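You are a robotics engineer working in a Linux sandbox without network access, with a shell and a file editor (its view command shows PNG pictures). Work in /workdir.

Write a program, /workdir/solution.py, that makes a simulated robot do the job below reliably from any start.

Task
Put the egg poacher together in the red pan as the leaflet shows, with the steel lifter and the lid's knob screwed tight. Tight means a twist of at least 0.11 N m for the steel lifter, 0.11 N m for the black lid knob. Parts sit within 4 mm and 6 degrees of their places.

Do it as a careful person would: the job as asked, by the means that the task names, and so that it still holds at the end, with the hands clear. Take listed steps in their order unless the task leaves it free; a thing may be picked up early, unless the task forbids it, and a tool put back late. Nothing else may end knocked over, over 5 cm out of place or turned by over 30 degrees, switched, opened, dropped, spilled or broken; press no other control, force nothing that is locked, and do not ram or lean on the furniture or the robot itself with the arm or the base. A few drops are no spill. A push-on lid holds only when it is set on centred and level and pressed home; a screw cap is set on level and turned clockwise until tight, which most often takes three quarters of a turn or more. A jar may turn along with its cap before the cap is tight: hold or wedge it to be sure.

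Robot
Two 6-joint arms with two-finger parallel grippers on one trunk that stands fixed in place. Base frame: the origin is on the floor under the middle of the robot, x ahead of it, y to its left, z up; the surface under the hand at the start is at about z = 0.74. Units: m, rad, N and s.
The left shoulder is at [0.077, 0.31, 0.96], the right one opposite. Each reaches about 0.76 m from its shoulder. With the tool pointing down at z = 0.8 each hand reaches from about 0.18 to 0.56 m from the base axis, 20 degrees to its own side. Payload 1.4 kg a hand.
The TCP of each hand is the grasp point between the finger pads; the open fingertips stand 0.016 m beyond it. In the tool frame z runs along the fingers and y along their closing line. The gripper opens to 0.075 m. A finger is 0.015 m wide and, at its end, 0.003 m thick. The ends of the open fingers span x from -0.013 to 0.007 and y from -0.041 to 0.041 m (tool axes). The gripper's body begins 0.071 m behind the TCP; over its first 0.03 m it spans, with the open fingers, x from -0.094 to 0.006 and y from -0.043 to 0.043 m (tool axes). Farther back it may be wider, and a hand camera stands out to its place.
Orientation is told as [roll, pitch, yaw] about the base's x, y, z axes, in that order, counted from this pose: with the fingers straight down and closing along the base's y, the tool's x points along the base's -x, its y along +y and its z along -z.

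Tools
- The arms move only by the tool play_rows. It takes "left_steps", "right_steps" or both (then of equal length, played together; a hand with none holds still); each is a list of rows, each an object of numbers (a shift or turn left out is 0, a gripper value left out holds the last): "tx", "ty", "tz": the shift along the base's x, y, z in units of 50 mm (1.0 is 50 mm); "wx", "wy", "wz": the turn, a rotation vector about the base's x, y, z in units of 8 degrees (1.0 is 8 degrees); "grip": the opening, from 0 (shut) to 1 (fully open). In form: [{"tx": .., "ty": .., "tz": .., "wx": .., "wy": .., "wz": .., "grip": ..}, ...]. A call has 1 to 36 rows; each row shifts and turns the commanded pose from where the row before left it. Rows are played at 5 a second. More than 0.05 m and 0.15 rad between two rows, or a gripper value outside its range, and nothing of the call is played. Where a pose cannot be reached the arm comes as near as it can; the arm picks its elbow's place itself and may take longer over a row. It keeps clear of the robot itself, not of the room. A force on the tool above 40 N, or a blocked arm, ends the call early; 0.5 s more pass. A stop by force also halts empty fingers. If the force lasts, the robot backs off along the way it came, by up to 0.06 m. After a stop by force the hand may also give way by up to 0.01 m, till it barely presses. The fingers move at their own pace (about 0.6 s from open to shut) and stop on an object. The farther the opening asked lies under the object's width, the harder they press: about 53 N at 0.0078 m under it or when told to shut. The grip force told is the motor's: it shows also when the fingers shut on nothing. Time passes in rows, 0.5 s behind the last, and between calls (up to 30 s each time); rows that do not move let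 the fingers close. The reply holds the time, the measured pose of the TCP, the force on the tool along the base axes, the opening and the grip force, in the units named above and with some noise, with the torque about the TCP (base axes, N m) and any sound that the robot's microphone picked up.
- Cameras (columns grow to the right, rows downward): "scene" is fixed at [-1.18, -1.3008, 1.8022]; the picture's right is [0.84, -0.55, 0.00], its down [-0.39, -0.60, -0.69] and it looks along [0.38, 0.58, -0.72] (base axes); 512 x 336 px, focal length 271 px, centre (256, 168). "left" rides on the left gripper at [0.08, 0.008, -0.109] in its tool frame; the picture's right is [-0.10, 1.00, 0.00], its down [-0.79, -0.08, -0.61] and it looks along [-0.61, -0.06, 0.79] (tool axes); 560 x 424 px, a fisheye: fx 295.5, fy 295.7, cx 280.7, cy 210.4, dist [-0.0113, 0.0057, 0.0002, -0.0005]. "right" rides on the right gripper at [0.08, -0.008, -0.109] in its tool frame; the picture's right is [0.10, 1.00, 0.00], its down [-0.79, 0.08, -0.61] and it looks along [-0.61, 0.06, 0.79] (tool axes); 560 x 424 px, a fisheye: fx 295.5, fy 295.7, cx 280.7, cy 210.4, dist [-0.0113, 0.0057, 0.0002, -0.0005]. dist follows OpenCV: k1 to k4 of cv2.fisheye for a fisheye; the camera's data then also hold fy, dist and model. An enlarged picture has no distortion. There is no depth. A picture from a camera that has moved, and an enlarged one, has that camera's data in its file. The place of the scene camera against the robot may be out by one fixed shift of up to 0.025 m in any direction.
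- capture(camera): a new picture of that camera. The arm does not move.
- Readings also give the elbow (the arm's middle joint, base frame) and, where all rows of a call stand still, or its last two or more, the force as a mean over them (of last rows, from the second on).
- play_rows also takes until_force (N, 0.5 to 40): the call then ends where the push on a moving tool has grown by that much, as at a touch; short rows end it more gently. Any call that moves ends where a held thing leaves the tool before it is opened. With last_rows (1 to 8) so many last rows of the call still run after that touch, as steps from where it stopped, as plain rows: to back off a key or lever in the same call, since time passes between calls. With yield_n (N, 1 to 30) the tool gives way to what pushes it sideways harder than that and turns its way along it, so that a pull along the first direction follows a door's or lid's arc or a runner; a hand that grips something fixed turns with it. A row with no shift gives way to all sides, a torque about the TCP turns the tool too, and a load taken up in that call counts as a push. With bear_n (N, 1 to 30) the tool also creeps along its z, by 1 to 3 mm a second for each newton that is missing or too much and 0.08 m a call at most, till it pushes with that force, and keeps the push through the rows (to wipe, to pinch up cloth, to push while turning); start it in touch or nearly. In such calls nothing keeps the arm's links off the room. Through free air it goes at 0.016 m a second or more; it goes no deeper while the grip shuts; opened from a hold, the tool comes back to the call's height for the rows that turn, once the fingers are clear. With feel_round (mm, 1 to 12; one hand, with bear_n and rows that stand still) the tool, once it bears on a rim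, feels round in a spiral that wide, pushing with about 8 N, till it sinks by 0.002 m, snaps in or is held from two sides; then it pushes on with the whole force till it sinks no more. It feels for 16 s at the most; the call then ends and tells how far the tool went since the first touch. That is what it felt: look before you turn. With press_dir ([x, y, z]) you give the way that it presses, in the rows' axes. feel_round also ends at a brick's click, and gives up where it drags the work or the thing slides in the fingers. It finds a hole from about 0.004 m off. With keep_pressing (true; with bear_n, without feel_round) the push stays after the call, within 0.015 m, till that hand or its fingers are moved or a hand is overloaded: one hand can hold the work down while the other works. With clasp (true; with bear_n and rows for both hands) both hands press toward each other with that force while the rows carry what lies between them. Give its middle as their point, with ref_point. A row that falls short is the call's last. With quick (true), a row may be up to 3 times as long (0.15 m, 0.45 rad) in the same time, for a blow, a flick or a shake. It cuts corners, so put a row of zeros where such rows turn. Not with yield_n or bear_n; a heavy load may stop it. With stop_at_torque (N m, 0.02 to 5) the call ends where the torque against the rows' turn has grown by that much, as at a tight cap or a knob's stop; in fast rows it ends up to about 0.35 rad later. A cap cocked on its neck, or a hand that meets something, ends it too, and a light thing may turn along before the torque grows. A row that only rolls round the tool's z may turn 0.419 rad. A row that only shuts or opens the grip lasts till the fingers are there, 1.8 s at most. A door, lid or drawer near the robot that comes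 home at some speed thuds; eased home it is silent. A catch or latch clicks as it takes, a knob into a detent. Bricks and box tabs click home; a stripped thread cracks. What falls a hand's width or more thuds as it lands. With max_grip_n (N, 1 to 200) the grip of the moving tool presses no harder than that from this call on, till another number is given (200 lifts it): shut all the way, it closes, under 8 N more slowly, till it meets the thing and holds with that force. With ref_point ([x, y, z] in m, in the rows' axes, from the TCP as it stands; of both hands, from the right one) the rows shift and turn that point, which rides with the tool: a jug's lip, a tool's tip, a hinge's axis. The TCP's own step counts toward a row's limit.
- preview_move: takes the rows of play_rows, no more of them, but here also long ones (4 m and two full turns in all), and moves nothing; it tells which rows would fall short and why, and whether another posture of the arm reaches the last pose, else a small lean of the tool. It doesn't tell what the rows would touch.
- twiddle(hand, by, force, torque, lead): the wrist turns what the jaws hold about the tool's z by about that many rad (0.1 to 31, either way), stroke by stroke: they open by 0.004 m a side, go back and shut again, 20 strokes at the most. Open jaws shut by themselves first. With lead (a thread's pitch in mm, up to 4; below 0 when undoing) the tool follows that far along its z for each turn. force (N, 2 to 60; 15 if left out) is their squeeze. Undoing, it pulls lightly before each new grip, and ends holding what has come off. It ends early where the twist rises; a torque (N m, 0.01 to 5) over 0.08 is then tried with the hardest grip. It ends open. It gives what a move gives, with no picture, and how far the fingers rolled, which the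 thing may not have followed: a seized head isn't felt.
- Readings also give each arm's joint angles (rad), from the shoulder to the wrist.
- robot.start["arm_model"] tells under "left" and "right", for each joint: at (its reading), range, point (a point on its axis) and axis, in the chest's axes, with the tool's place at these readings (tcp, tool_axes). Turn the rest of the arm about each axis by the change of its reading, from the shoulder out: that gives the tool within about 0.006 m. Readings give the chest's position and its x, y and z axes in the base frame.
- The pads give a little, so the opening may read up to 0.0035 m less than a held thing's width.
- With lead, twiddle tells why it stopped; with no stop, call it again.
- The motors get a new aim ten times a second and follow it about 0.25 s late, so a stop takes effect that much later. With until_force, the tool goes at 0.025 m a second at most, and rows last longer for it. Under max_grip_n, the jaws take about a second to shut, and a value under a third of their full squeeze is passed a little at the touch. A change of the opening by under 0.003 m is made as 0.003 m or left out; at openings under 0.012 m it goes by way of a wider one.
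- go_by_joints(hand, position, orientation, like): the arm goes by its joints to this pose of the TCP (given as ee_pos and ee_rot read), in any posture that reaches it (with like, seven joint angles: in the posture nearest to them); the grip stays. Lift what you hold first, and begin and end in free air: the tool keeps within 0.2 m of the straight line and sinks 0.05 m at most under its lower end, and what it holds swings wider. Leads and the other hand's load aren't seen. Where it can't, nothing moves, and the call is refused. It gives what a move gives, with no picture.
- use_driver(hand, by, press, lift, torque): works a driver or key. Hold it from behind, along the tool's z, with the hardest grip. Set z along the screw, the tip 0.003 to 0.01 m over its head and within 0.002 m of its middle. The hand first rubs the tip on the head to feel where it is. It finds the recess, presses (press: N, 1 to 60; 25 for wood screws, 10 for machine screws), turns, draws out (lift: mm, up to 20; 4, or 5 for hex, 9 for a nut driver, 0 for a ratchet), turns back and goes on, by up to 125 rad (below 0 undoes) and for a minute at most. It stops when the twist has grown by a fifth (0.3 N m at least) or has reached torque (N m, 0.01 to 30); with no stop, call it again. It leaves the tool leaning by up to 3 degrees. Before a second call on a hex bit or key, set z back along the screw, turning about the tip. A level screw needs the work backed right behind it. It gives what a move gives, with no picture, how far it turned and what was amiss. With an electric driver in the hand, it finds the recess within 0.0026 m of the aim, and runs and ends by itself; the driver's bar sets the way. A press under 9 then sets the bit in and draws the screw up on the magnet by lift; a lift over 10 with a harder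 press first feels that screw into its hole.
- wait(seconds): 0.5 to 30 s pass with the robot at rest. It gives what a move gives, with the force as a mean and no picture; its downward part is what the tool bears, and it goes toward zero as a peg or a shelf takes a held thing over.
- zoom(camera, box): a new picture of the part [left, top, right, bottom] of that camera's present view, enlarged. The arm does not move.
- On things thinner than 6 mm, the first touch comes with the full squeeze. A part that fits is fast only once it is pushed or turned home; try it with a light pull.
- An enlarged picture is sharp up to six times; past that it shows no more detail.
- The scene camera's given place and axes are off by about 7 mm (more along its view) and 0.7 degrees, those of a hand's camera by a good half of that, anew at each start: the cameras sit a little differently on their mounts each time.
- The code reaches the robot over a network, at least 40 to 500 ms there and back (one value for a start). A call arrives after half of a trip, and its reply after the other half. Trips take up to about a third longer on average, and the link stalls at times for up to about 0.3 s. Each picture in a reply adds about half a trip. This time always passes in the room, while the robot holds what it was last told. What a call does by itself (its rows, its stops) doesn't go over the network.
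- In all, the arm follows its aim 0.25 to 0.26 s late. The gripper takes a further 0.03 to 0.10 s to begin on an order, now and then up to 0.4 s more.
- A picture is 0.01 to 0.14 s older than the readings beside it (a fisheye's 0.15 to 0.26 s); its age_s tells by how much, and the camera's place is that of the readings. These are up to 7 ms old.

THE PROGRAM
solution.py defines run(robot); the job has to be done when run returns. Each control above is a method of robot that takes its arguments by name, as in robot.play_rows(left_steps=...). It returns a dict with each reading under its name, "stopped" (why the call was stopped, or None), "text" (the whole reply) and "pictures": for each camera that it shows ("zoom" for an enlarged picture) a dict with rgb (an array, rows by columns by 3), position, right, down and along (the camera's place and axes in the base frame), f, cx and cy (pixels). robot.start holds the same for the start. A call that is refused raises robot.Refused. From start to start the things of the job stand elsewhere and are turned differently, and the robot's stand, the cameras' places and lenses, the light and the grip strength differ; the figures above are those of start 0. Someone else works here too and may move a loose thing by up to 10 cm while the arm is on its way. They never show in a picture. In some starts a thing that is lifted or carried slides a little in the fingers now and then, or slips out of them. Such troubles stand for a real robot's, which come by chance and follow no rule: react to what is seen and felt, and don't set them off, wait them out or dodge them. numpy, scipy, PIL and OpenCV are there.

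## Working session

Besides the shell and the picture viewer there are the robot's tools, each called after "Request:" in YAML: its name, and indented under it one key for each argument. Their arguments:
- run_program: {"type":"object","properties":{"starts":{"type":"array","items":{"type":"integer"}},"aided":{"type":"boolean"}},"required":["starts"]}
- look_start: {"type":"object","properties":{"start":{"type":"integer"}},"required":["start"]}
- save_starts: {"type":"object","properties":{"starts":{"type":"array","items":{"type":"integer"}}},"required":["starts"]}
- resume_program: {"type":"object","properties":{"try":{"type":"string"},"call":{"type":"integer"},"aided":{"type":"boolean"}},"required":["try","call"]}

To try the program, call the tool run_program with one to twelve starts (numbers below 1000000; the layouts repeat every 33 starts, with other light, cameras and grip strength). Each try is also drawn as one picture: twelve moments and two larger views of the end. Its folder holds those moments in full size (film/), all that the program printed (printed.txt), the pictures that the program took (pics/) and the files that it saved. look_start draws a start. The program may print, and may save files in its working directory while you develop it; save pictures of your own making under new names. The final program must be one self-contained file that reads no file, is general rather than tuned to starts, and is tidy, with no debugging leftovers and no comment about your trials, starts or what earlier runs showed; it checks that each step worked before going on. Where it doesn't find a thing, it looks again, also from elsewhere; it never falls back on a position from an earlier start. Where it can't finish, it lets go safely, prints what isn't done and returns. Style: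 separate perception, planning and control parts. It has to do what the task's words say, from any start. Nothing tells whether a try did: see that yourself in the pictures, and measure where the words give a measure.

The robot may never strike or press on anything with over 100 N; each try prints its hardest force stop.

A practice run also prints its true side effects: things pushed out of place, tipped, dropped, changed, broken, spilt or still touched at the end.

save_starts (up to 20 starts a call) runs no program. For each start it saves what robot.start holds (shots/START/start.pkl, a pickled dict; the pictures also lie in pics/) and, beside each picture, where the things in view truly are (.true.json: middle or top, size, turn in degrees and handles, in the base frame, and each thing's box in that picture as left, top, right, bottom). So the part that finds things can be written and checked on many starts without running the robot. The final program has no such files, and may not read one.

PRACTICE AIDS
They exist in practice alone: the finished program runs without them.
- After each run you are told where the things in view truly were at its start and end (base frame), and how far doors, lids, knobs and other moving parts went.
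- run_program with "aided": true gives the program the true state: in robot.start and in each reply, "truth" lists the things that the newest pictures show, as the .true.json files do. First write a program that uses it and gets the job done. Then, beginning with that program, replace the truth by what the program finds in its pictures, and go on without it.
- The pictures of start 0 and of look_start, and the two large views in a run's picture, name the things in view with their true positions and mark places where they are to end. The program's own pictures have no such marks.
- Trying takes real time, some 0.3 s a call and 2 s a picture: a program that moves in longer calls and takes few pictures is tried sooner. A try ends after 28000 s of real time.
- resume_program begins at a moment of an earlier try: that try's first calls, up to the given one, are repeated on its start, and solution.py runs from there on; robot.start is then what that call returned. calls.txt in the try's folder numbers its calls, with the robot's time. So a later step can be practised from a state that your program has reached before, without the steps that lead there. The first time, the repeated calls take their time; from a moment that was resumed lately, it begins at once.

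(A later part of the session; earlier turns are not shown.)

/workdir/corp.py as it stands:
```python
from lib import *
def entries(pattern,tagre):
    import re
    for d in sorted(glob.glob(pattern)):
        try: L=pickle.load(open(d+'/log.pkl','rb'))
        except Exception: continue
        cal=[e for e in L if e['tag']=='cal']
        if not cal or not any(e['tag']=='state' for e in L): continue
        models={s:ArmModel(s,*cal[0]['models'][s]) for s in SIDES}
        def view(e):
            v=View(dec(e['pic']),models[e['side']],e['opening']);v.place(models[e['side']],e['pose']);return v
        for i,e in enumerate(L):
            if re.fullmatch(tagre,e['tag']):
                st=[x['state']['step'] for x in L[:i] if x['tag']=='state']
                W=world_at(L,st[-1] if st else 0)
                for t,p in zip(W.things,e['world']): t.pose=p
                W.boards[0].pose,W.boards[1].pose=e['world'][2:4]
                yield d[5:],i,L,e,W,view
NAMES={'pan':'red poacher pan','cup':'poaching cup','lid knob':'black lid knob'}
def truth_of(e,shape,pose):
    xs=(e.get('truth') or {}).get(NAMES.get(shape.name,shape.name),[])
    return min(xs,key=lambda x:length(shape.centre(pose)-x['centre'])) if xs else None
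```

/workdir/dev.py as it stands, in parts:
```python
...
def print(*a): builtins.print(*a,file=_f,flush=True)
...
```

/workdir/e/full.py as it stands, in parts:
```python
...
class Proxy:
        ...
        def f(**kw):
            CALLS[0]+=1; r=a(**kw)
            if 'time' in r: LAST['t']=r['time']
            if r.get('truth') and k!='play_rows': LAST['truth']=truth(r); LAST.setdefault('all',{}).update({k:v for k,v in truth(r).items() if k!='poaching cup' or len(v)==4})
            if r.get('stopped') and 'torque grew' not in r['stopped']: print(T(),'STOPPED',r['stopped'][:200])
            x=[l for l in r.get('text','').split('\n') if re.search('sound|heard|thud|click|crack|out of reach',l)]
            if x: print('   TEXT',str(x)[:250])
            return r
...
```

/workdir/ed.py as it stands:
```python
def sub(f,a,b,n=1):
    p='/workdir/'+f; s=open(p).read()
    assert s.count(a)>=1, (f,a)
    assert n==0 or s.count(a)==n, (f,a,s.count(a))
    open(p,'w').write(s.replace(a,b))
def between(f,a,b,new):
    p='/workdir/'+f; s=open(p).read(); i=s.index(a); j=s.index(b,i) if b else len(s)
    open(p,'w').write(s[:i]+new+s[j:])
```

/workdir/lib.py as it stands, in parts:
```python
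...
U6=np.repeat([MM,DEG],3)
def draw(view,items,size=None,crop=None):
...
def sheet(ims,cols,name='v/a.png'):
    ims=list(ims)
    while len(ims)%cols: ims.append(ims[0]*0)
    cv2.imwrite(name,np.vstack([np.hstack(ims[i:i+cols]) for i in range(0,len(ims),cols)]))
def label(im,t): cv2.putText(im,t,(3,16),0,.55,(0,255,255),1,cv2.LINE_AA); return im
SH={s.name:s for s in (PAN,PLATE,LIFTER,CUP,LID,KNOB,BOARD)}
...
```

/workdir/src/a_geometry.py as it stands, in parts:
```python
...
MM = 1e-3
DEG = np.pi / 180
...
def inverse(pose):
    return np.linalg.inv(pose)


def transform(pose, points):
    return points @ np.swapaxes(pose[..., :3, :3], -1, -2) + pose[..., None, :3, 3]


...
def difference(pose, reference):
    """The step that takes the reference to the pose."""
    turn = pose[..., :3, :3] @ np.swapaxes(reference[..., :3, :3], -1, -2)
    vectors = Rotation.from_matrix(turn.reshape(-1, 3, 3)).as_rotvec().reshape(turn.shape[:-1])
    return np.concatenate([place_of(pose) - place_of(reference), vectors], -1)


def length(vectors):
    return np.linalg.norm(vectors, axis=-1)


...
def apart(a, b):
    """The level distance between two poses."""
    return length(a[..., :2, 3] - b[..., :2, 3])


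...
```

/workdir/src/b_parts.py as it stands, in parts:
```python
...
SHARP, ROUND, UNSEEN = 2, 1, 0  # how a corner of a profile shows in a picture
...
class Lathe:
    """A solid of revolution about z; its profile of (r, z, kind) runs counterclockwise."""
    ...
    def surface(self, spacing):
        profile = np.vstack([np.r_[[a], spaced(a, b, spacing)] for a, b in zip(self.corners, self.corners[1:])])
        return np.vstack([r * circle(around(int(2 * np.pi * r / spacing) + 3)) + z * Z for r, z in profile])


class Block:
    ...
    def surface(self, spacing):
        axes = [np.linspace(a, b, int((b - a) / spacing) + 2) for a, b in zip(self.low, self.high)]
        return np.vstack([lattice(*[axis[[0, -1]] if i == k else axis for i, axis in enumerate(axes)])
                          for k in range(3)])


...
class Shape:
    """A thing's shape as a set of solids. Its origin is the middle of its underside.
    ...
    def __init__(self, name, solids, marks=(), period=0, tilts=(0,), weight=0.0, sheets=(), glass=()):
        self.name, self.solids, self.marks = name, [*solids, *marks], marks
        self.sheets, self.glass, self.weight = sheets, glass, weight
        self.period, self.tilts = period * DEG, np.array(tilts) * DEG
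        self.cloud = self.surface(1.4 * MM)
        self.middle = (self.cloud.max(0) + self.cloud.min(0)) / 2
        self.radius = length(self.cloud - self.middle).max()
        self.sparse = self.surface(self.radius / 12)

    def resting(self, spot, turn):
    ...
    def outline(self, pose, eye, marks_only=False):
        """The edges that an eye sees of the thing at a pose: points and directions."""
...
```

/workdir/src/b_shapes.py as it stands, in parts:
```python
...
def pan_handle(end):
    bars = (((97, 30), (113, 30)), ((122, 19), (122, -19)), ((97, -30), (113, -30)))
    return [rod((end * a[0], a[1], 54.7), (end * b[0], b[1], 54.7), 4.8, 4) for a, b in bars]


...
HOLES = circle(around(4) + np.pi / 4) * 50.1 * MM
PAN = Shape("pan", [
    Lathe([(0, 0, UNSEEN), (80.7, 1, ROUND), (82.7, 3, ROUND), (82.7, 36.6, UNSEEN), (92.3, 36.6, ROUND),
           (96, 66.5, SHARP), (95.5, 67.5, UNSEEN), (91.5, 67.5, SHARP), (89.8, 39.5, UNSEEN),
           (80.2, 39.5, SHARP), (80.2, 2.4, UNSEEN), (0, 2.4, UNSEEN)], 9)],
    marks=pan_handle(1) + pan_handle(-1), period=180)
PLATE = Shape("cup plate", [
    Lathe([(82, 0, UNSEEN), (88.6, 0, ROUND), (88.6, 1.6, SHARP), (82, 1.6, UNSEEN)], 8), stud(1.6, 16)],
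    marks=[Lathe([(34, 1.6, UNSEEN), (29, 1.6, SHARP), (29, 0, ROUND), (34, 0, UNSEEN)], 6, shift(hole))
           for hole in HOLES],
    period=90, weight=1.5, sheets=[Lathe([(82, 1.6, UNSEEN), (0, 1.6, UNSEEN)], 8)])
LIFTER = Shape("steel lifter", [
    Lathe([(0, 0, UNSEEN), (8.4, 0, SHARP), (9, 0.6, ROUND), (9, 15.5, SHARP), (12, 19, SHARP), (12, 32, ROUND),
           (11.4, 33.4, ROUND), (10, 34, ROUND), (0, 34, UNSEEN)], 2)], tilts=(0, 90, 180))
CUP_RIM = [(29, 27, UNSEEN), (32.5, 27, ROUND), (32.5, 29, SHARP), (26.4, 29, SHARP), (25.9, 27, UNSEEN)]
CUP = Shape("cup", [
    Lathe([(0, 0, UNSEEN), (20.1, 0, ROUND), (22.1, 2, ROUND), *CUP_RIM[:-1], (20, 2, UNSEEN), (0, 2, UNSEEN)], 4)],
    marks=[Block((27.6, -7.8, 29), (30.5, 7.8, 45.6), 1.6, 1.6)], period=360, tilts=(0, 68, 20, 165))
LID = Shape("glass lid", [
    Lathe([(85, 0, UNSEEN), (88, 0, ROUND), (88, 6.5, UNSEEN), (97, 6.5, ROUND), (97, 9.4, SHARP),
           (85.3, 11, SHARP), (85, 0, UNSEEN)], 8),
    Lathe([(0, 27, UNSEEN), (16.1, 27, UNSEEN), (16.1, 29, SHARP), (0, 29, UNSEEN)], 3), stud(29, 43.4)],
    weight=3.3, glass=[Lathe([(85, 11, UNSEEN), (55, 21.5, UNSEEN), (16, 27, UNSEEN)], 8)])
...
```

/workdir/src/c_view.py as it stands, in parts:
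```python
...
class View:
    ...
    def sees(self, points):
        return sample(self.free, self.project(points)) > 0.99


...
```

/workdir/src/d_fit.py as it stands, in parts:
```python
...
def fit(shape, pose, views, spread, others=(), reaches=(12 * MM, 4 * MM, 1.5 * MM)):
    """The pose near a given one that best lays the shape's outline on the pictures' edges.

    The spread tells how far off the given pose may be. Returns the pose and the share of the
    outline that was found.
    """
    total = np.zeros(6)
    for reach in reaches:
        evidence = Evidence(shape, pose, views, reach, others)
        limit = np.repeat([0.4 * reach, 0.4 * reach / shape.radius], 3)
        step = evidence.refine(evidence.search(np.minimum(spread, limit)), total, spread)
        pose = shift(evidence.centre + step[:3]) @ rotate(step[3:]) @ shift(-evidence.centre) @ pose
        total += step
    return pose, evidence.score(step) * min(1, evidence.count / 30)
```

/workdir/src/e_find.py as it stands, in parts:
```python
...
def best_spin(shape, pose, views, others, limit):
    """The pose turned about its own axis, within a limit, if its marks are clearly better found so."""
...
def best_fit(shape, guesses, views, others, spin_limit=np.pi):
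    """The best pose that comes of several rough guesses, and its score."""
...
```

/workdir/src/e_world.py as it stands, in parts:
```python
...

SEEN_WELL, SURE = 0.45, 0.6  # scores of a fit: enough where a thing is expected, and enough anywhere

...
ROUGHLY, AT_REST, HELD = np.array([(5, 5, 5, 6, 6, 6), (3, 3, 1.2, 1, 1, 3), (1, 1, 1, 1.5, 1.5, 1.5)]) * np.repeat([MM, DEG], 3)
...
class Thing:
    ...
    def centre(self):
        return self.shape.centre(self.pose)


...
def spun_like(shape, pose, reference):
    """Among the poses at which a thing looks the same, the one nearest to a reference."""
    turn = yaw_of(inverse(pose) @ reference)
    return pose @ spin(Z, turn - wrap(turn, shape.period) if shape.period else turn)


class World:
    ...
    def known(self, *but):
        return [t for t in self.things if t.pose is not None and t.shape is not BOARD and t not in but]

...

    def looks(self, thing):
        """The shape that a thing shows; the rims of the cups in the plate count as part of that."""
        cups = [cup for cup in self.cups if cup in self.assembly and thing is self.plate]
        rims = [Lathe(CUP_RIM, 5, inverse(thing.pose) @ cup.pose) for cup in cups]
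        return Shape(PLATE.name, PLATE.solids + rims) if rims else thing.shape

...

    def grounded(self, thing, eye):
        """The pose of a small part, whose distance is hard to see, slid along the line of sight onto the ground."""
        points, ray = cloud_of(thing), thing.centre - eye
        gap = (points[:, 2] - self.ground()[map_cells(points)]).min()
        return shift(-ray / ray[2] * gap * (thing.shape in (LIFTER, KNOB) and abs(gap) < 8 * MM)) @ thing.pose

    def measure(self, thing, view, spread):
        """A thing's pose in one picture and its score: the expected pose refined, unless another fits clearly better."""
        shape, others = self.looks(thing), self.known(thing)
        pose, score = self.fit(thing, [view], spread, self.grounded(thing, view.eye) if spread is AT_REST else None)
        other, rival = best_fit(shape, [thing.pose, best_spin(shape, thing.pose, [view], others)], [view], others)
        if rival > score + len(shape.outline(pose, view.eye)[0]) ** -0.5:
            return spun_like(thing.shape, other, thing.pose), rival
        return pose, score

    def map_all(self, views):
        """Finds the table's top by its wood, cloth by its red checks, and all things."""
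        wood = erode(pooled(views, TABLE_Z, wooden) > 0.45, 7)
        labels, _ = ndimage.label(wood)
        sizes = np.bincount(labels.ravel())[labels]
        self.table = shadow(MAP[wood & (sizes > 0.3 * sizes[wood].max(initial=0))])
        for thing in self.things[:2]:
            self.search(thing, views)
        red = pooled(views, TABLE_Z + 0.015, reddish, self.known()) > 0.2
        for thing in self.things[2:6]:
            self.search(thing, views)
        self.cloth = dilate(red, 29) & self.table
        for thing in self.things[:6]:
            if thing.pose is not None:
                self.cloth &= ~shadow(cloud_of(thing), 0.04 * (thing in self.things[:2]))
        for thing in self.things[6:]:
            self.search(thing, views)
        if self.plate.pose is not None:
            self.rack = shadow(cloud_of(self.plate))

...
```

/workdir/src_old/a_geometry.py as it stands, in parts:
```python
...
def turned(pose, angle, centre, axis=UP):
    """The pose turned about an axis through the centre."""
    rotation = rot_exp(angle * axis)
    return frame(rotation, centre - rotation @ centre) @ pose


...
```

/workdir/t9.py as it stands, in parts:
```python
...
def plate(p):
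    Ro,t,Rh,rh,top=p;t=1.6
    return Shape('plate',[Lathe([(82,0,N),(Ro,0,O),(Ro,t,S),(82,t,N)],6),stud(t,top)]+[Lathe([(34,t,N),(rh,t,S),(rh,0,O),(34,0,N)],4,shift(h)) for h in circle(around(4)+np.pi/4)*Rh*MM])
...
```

View /workdir/v/a.png

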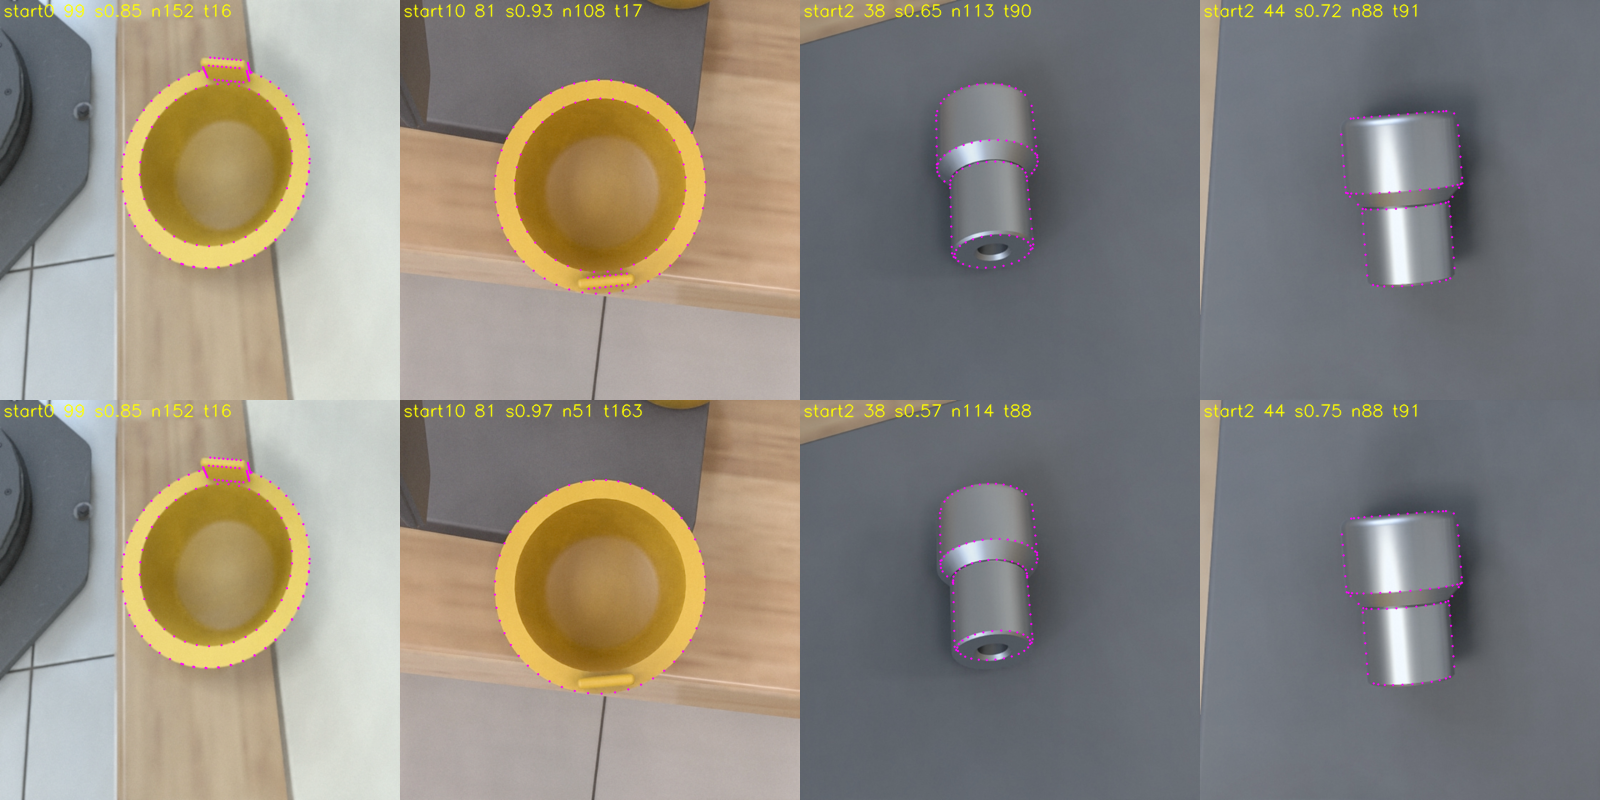

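```bash
cd /workdir; cat t22.py; cat > /tmp/e8.py <<'EOF'
from ed import *
sub('src/d_fit.py','''    The spread tells how far off the given pose may be. Returns the pose and the share of the
    outline that was found.
''','''    The spread tells how far off the given pose may be. Returns the pose and a score: the share
    of the outline that was found, less where little of it is in sight.
''')
sub('src/d_fit.py','evidence.score(step) * min(1, evidence.count / 30)','evidence.score(step) * evidence.count / (evidence.count + 10)')
sub('src/b_shapes.py','''    Lathe([(0, 0, UNSEEN), (8.4, 0, SHARP), (9, 0.6, ROUND), (9, 15.5, SHARP), (12, 19, SHARP), (12, 32, ROUND),
           (11.4, 33.4, ROUND), (10, 34, ROUND), (0, 34, UNSEEN)], 2)], tilts=(0, 90, 180))''',
'''    Lathe([(0, 3, UNSEEN), (3.2, 3, UNSEEN), (3.2, 0, SHARP), (8.4, 0, SHARP), (9, 0.6, ROUND), (9, 15.5, SHARP),
           (12, 19, SHARP), (12, 32, ROUND), (11.4, 33.4, ROUND), (10, 34, ROUND), (0, 34, UNSEEN)], 2)],
    tilts=(0, 90, 180))''')
sub('src/b_shapes.py','''sheets=[Lathe([(82, 1.6, UNSEEN), (0, 1.6, UNSEEN)], 8)])
''','''sheets=[Lathe([(82, 1.6, UNSEEN), (0, 1.6, UNSEEN)], 8)])
PLATE.cloud = PLATE.cloud[length(PLATE.cloud[:, None, :2] - HOLES[:, :2]).min(1) > 28.9 * MM]
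''')
sub('src/b_shapes.py','marks=pan_handle(1) + pan_handle(-1), period=180)','marks=pan_handle(1) + pan_handle(-1), period=180)\nHANDLES = np.array([(122, 0, 59), (-122, 0, 59)]) * MM')
between('src/e_world.py','    def looks(','    def grounded','''    def looks(self, thing, views):
        """The shape that a thing shows in some views.

        The rims of the cups that are in count as part of the plate. So they do of the pan,
        in place of its handles, unless both of those are in sight to tell how it is turned.
        """
        rims = [Lathe(CUP_RIM, 5, inverse(thing.pose) @ cup.pose) for cup in self.cups
                if cup in self.assembly and thing in (self.pan, self.plate)]
        if thing is self.pan and not any(view.sees(transform(thing.pose, HANDLES)).all() for view in views):
            return Shape(PAN.name, PAN.solids[:1] + rims)
        return Shape(PLATE.name, PLATE.solids + rims) if rims and thing is self.plate else thing.shape

    def fit(self, thing, views, spread, pose=None):
        """The thing's pose near where it is expected, and the score of that."""
        limit = np.minimum(spread, np.repeat([1, 2 * spread[0] / thing.shape.radius], 3))
        reaches, pose = np.geomspace(2.4 * spread[0], 1.5 * MM, 3), thing.pose if pose is None else pose
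        return fit(self.looks(thing, views), pose, views, limit, self.known(thing), reaches)

''')
between('src/e_world.py','    def measure(','    def map_all','''    def measure(self, thing, view, spread):
        """A thing's pose in one picture and its score: the expected pose refined, unless another fits clearly better."""
        shape, others = self.looks(thing, [view]), self.known(thing)
        pose, score = self.fit(thing, [view], spread, self.grounded(thing, view.eye) if spread is AT_REST else None)
        limit = 0 if spread is HELD else np.pi if thing.shape is CUP else 45 * DEG
        other, rival = best_fit(shape, [best_spin(shape, thing.pose, [view], others, limit)], [view], others, limit)
        if rival > score + 0.03 + 8 / (len(shape.outline(pose, view.eye)[0]) + 1):
            return spun_like(thing.shape, other, thing.pose), rival
        return pose, score

''')
sub('src/e_world.py','SEEN_WELL, SURE = 0.45, 0.6','SEEN_WELL, SURE = 0.42, 0.58')
sub('src/b_parts.py','''        self.cloud = self.surface(1.4 * MM)
        self.middle = (self.cloud.max(0) + self.cloud.min(0)) / 2
        self.radius = length(self.cloud - self.middle).max()
        self.sparse = self.surface(self.radius / 12)
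''','''        rough = self.surface(6 * MM)
        self.middle = (rough.max(0) + rough.min(0)) / 2
        self.radius = length(rough - self.middle).max()

    @functools.cached_property
    def cloud(self):
        return self.surface(1.4 * MM)

    @functools.cached_property
    def sparse(self):
        return self.surface(self.radius / 12)
''')
EOF
PYTHONPATH=. python3 /tmp/e8.py; python3 -c "
from lib import *
for s in SH.values(): print(s.name,s.middle/MM,(s.cloud.max(0)+s.cloud.min(0))/2/MM,len(s.sparse),len(s.cloud))"
```

```text
# re-measure logged fits with the new measure()
import sys; sys.argv=['x',sys.argv[1],'0']+sys.argv[2:]
from sh import *
for a in sys.argv[3:]:
    i=int(a[:-1]); e=L[i]; W=world_at(L,max(x['state']['step'] for x in L[:i] if x['tag']=='state') if i>25 else 0)
    for t,p in zip(W.things,e['world']): t.pose=p
    t=W.things[e['thing']]; v=view(i); t0=time.time()
    sp=HELD if a[-1]=='h' else AT_REST
    ex=W.fit(t,[v],sp,W.grounded(t,v.eye) if sp is AT_REST else None); ot=W.measure(t,v,sp); print(len(W.looks(t).outline(t.pose,v.eye)[0]),end=' ')
    print(i,t.shape.name,'exp %.2f'%ex[1],(difference(ex[0],t.pose)/U6).round(1),'oth %.2f'%ot[1],None if ot[0] is None else (difference(ot[0],t.pose)/U6).round(1),'%.1fs'%(time.time()-t0))
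pan [ 0.    0.   33.75] [ 0.    0.   33.75] 1930 71554
cup plate [0.02 0.   8.  ] [0. 0. 8.] 1651 18377
steel lifter [ 0.13  0.   17.  ] [ 0.  0. 17.] 1528 1992
cup [ 0.06 -0.   22.8 ] [ 0.   0.  22.8] 1912 8235
glass lid [ 0.   0.  21.7] [ 0.   0.  21.7] 1463 28799
lid knob [ 0.09  0.   17.  ] [ 0.  0. 17.] 1783 3503
board [0. 0. 5.] [0. 0. 5.] 792 101088
```

```bash
cd /workdir; cat > t32.py <<'EOF'
from corp import *
S={}; t0=time.time(); n=0
for run,i,L,e,W,view in entries(sys.argv[1],'fit .*'):
    if 'spread' not in e: continue
    t=W.things[e['thing']]; v=view(e); sp=HELD if e['spread'][0]<0.002 else AT_REST; n+=1
    if n%2 and t.shape is not PAN: continue
    fits=[]; f=W.fit; W.fit=lambda *a:(fits.append(f(*a)),fits[-1])[1]
    p,s=W.measure(t,v,sp); old=e['items'][0][1]
    S.setdefault((t.shape.name,sp is HELD),[]).append(s)
    d=difference(p,old)/U6
    if s<0.48 or length(d[:2])>2 or abs(d[2])>4 or length(d[3:])>4: print(run[4:],i,t.shape.name,'H'*(sp is HELD),'s%.2f exp%.2f'%(s,fits[0][1]),'vs old',d.round(1),flush=True)
for k,s in S.items(): print(k,len(s),np.percentile(s,[0,10,50]))
print(time.time()-t0)
EOF
export OMP_NUM_THREADS=1 OPENBLAS_NUM_THREADS=1; python3 t32.py 'runs/028_start1*' > o1.txt & python3 t32.py 'runs/028_start[2-9]'; wait; cat o1.txt
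```

```text
start2 66 cup plate  s0.54 exp0.40 vs old [-1.7 -1.9  1.4 -0.1  0.7 -1.8]
start2 169 pan  s0.70 exp0.70 vs old [-1.3  2.9 -0.4  1.4  0.2 -0.1]
start2 170 pan  s0.71 exp0.71 vs old [-2.1  1.8  0.   0.3  0.7  0.4]
start3 73 cup  s0.17 exp0.09 vs old [ -0.1  -3.8   3.9  -6.   -7.6 -33.1]
start3 142 pan  s0.72 exp0.72 vs old [ 0.7  2.4  0.3  1.1 -1.  -0.7]
start5 128 pan  s0.77 exp0.77 vs old [-2.4  0.6  0.9 -0.4  0.7  0.4]
start9 95 cup H s0.65 exp0.65 vs old [   0.2   -0.2   -0.3   -0.5    0.1 -113.8]
('cup plate', False) 51 [0.54 0.67 0.73]
('cup plate', True) 6 [0.73 0.73 0.74]
('pan', False) 32 [0.62 0.69 0.74]
('steel lifter', False) 40 [0.53 0.59 0.76]
('steel lifter', True) 13 [0.6  0.63 0.71]
('cup', False) 40 [0.17 0.75 0.79]
('cup', True) 28 [0.65 0.66 0.73]
('glass lid', False) 18 [0.68 0.7  0.77]
('glass lid', True) 5 [0.72 0.72 0.73]
('lid knob', False) 20 [0.76 0.77 0.79]
('lid knob', True) 5 [0.77 0.77 0.78]
88.90762233734131
start10 128 pan  s0.81 exp0.81 vs old [-3.6 -1.   1.9  0.2  1.3 15.3]
start11 101 lid knob  s0.35 exp0.35 vs old [-0.   0.  -0.1 -0.  -0.3  0. ]
start12 185 pan  s0.65 exp0.65 vs old [ 3.6  0.5 -0.8 -0.   0.2 -1.1]
('cup plate', False) 31 [0.63 0.69 0.73]
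('cup plate', True) 5 [0.72 0.72 0.75]
('steel lifter', False) 32 [0.53 0.6  0.76]
('pan', False) 19 [0.58 0.64 0.75]
('steel lifter', True) 10 [0.58 0.59 0.7 ]
('cup', False) 22 [0.68 0.75 0.79]
('cup', True) 16 [0.66 0.69 0.75]
('glass lid', False) 12 [0.67 0.67 0.75]
('glass lid', True) 3 [0.58 0.6  0.65]
('lid knob', False) 14 [0.35 0.76 0.8 ]
('lid knob', True) 4 [0.77 0.77 0.78]
53.615922689437866
```

```bash
cd /workdir; cat > t33.py <<'EOF'
from corp import *
ims=[[],[]]
for run,i,L,e,W,view in entries('runs/028*','fit pan'):
    if W.lid.pose is None or apart(W.lid.pose,W.pan.pose)>0.03 or W.lid in W.assembly: continue
    t=W.pan; v=view(e); p,s=W.measure(t,v,AT_REST); old=e['items'][0][1]
    lid=[x for x in (L[i-1],L[i+1]) if x['tag']=='fit glass lid'][0]
    el=LID.centre(lid['items'][0][1])-truth_of(lid,LID,W.lid.pose)['centre']; tr=truth_of(e,PAN,p)['centre']
    print(run[4:],i,'held' if lid is L[i-1] else 'set ','old',(PAN.centre(old)-tr-el)/MM,'new',(PAN.centre(p)-tr-el)/MM,'s%.2f'%s,len(W.looks(t,[v]).marks))
    if (run[4:],i) in (('start2',169),('start12',185),('start10',128),('start3',142)):
        for k,q in enumerate((old,p)): ims[k].append(label(draw(v,[(W.looks(t,[v]),q)],400),'%s %d'%(run[4:],i)))
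sheet(ims[0]+ims[1],4)
EOF
python3 t33.py
```

```text
start1 158 held old [ 0.93 -0.08  1.6 ] new [ 0.83 -0.15  0.16] s0.68 0
start1 159 set  old [ 0.58 -0.33  1.05] new [-0.37  0.04 -0.09] s0.66 0
start10 127 held old [1.28 0.84 0.08] new [0.27 1.55 0.05] s0.77 0
start10 128 set  old [ 2.18  2.05 -1.3 ] new [-0.77  0.83  0.59] s0.81 0
start12 184 held old [0.07 0.67 1.41] new [0.06 0.71 1.44] s0.58 6
start12 185 set  old [-2.74 -0.21  1.81] new [1.02 0.34 0.97] s0.65 0
start2 169 held old [-0.19 -0.59  0.76] new [-1.33  1.47  0.39] s0.70 0
start2 170 set  old [-0.33 -0.09  0.46] new [-2.    1.52  0.48] s0.71 0
start3 142 held old [-0.1  -0.37 -0.61] new [-0.03  1.37 -0.28] s0.72 0
start3 143 set  old [0.57 0.07 0.28] new [-0.1   1.64 -0.02] s0.73 0
start4 115 held old [ 0.27 -0.07  1.46] new [ 0.29 -0.01  1.43] s0.62 6
start4 116 set  old [ 0.32 -0.88  1.49] new [ 0.32 -0.88  1.51] s0.69 6
start5 127 held old [-0.15  0.1  -0.59] new [-0.66  1.27  0.04] s0.72 0
start5 128 set  old [ 1.75 -0.22 -0.3 ] new [-0.25  0.59  0.59] s0.77 0
start9 148 held old [0.41 0.08 1.38] new [0.41 0.08 1.37] s0.74 6
start9 149 set  old [ 0.62 -1.57  1.98] new [ 0.6  -1.56  1.95] s0.66 6
```

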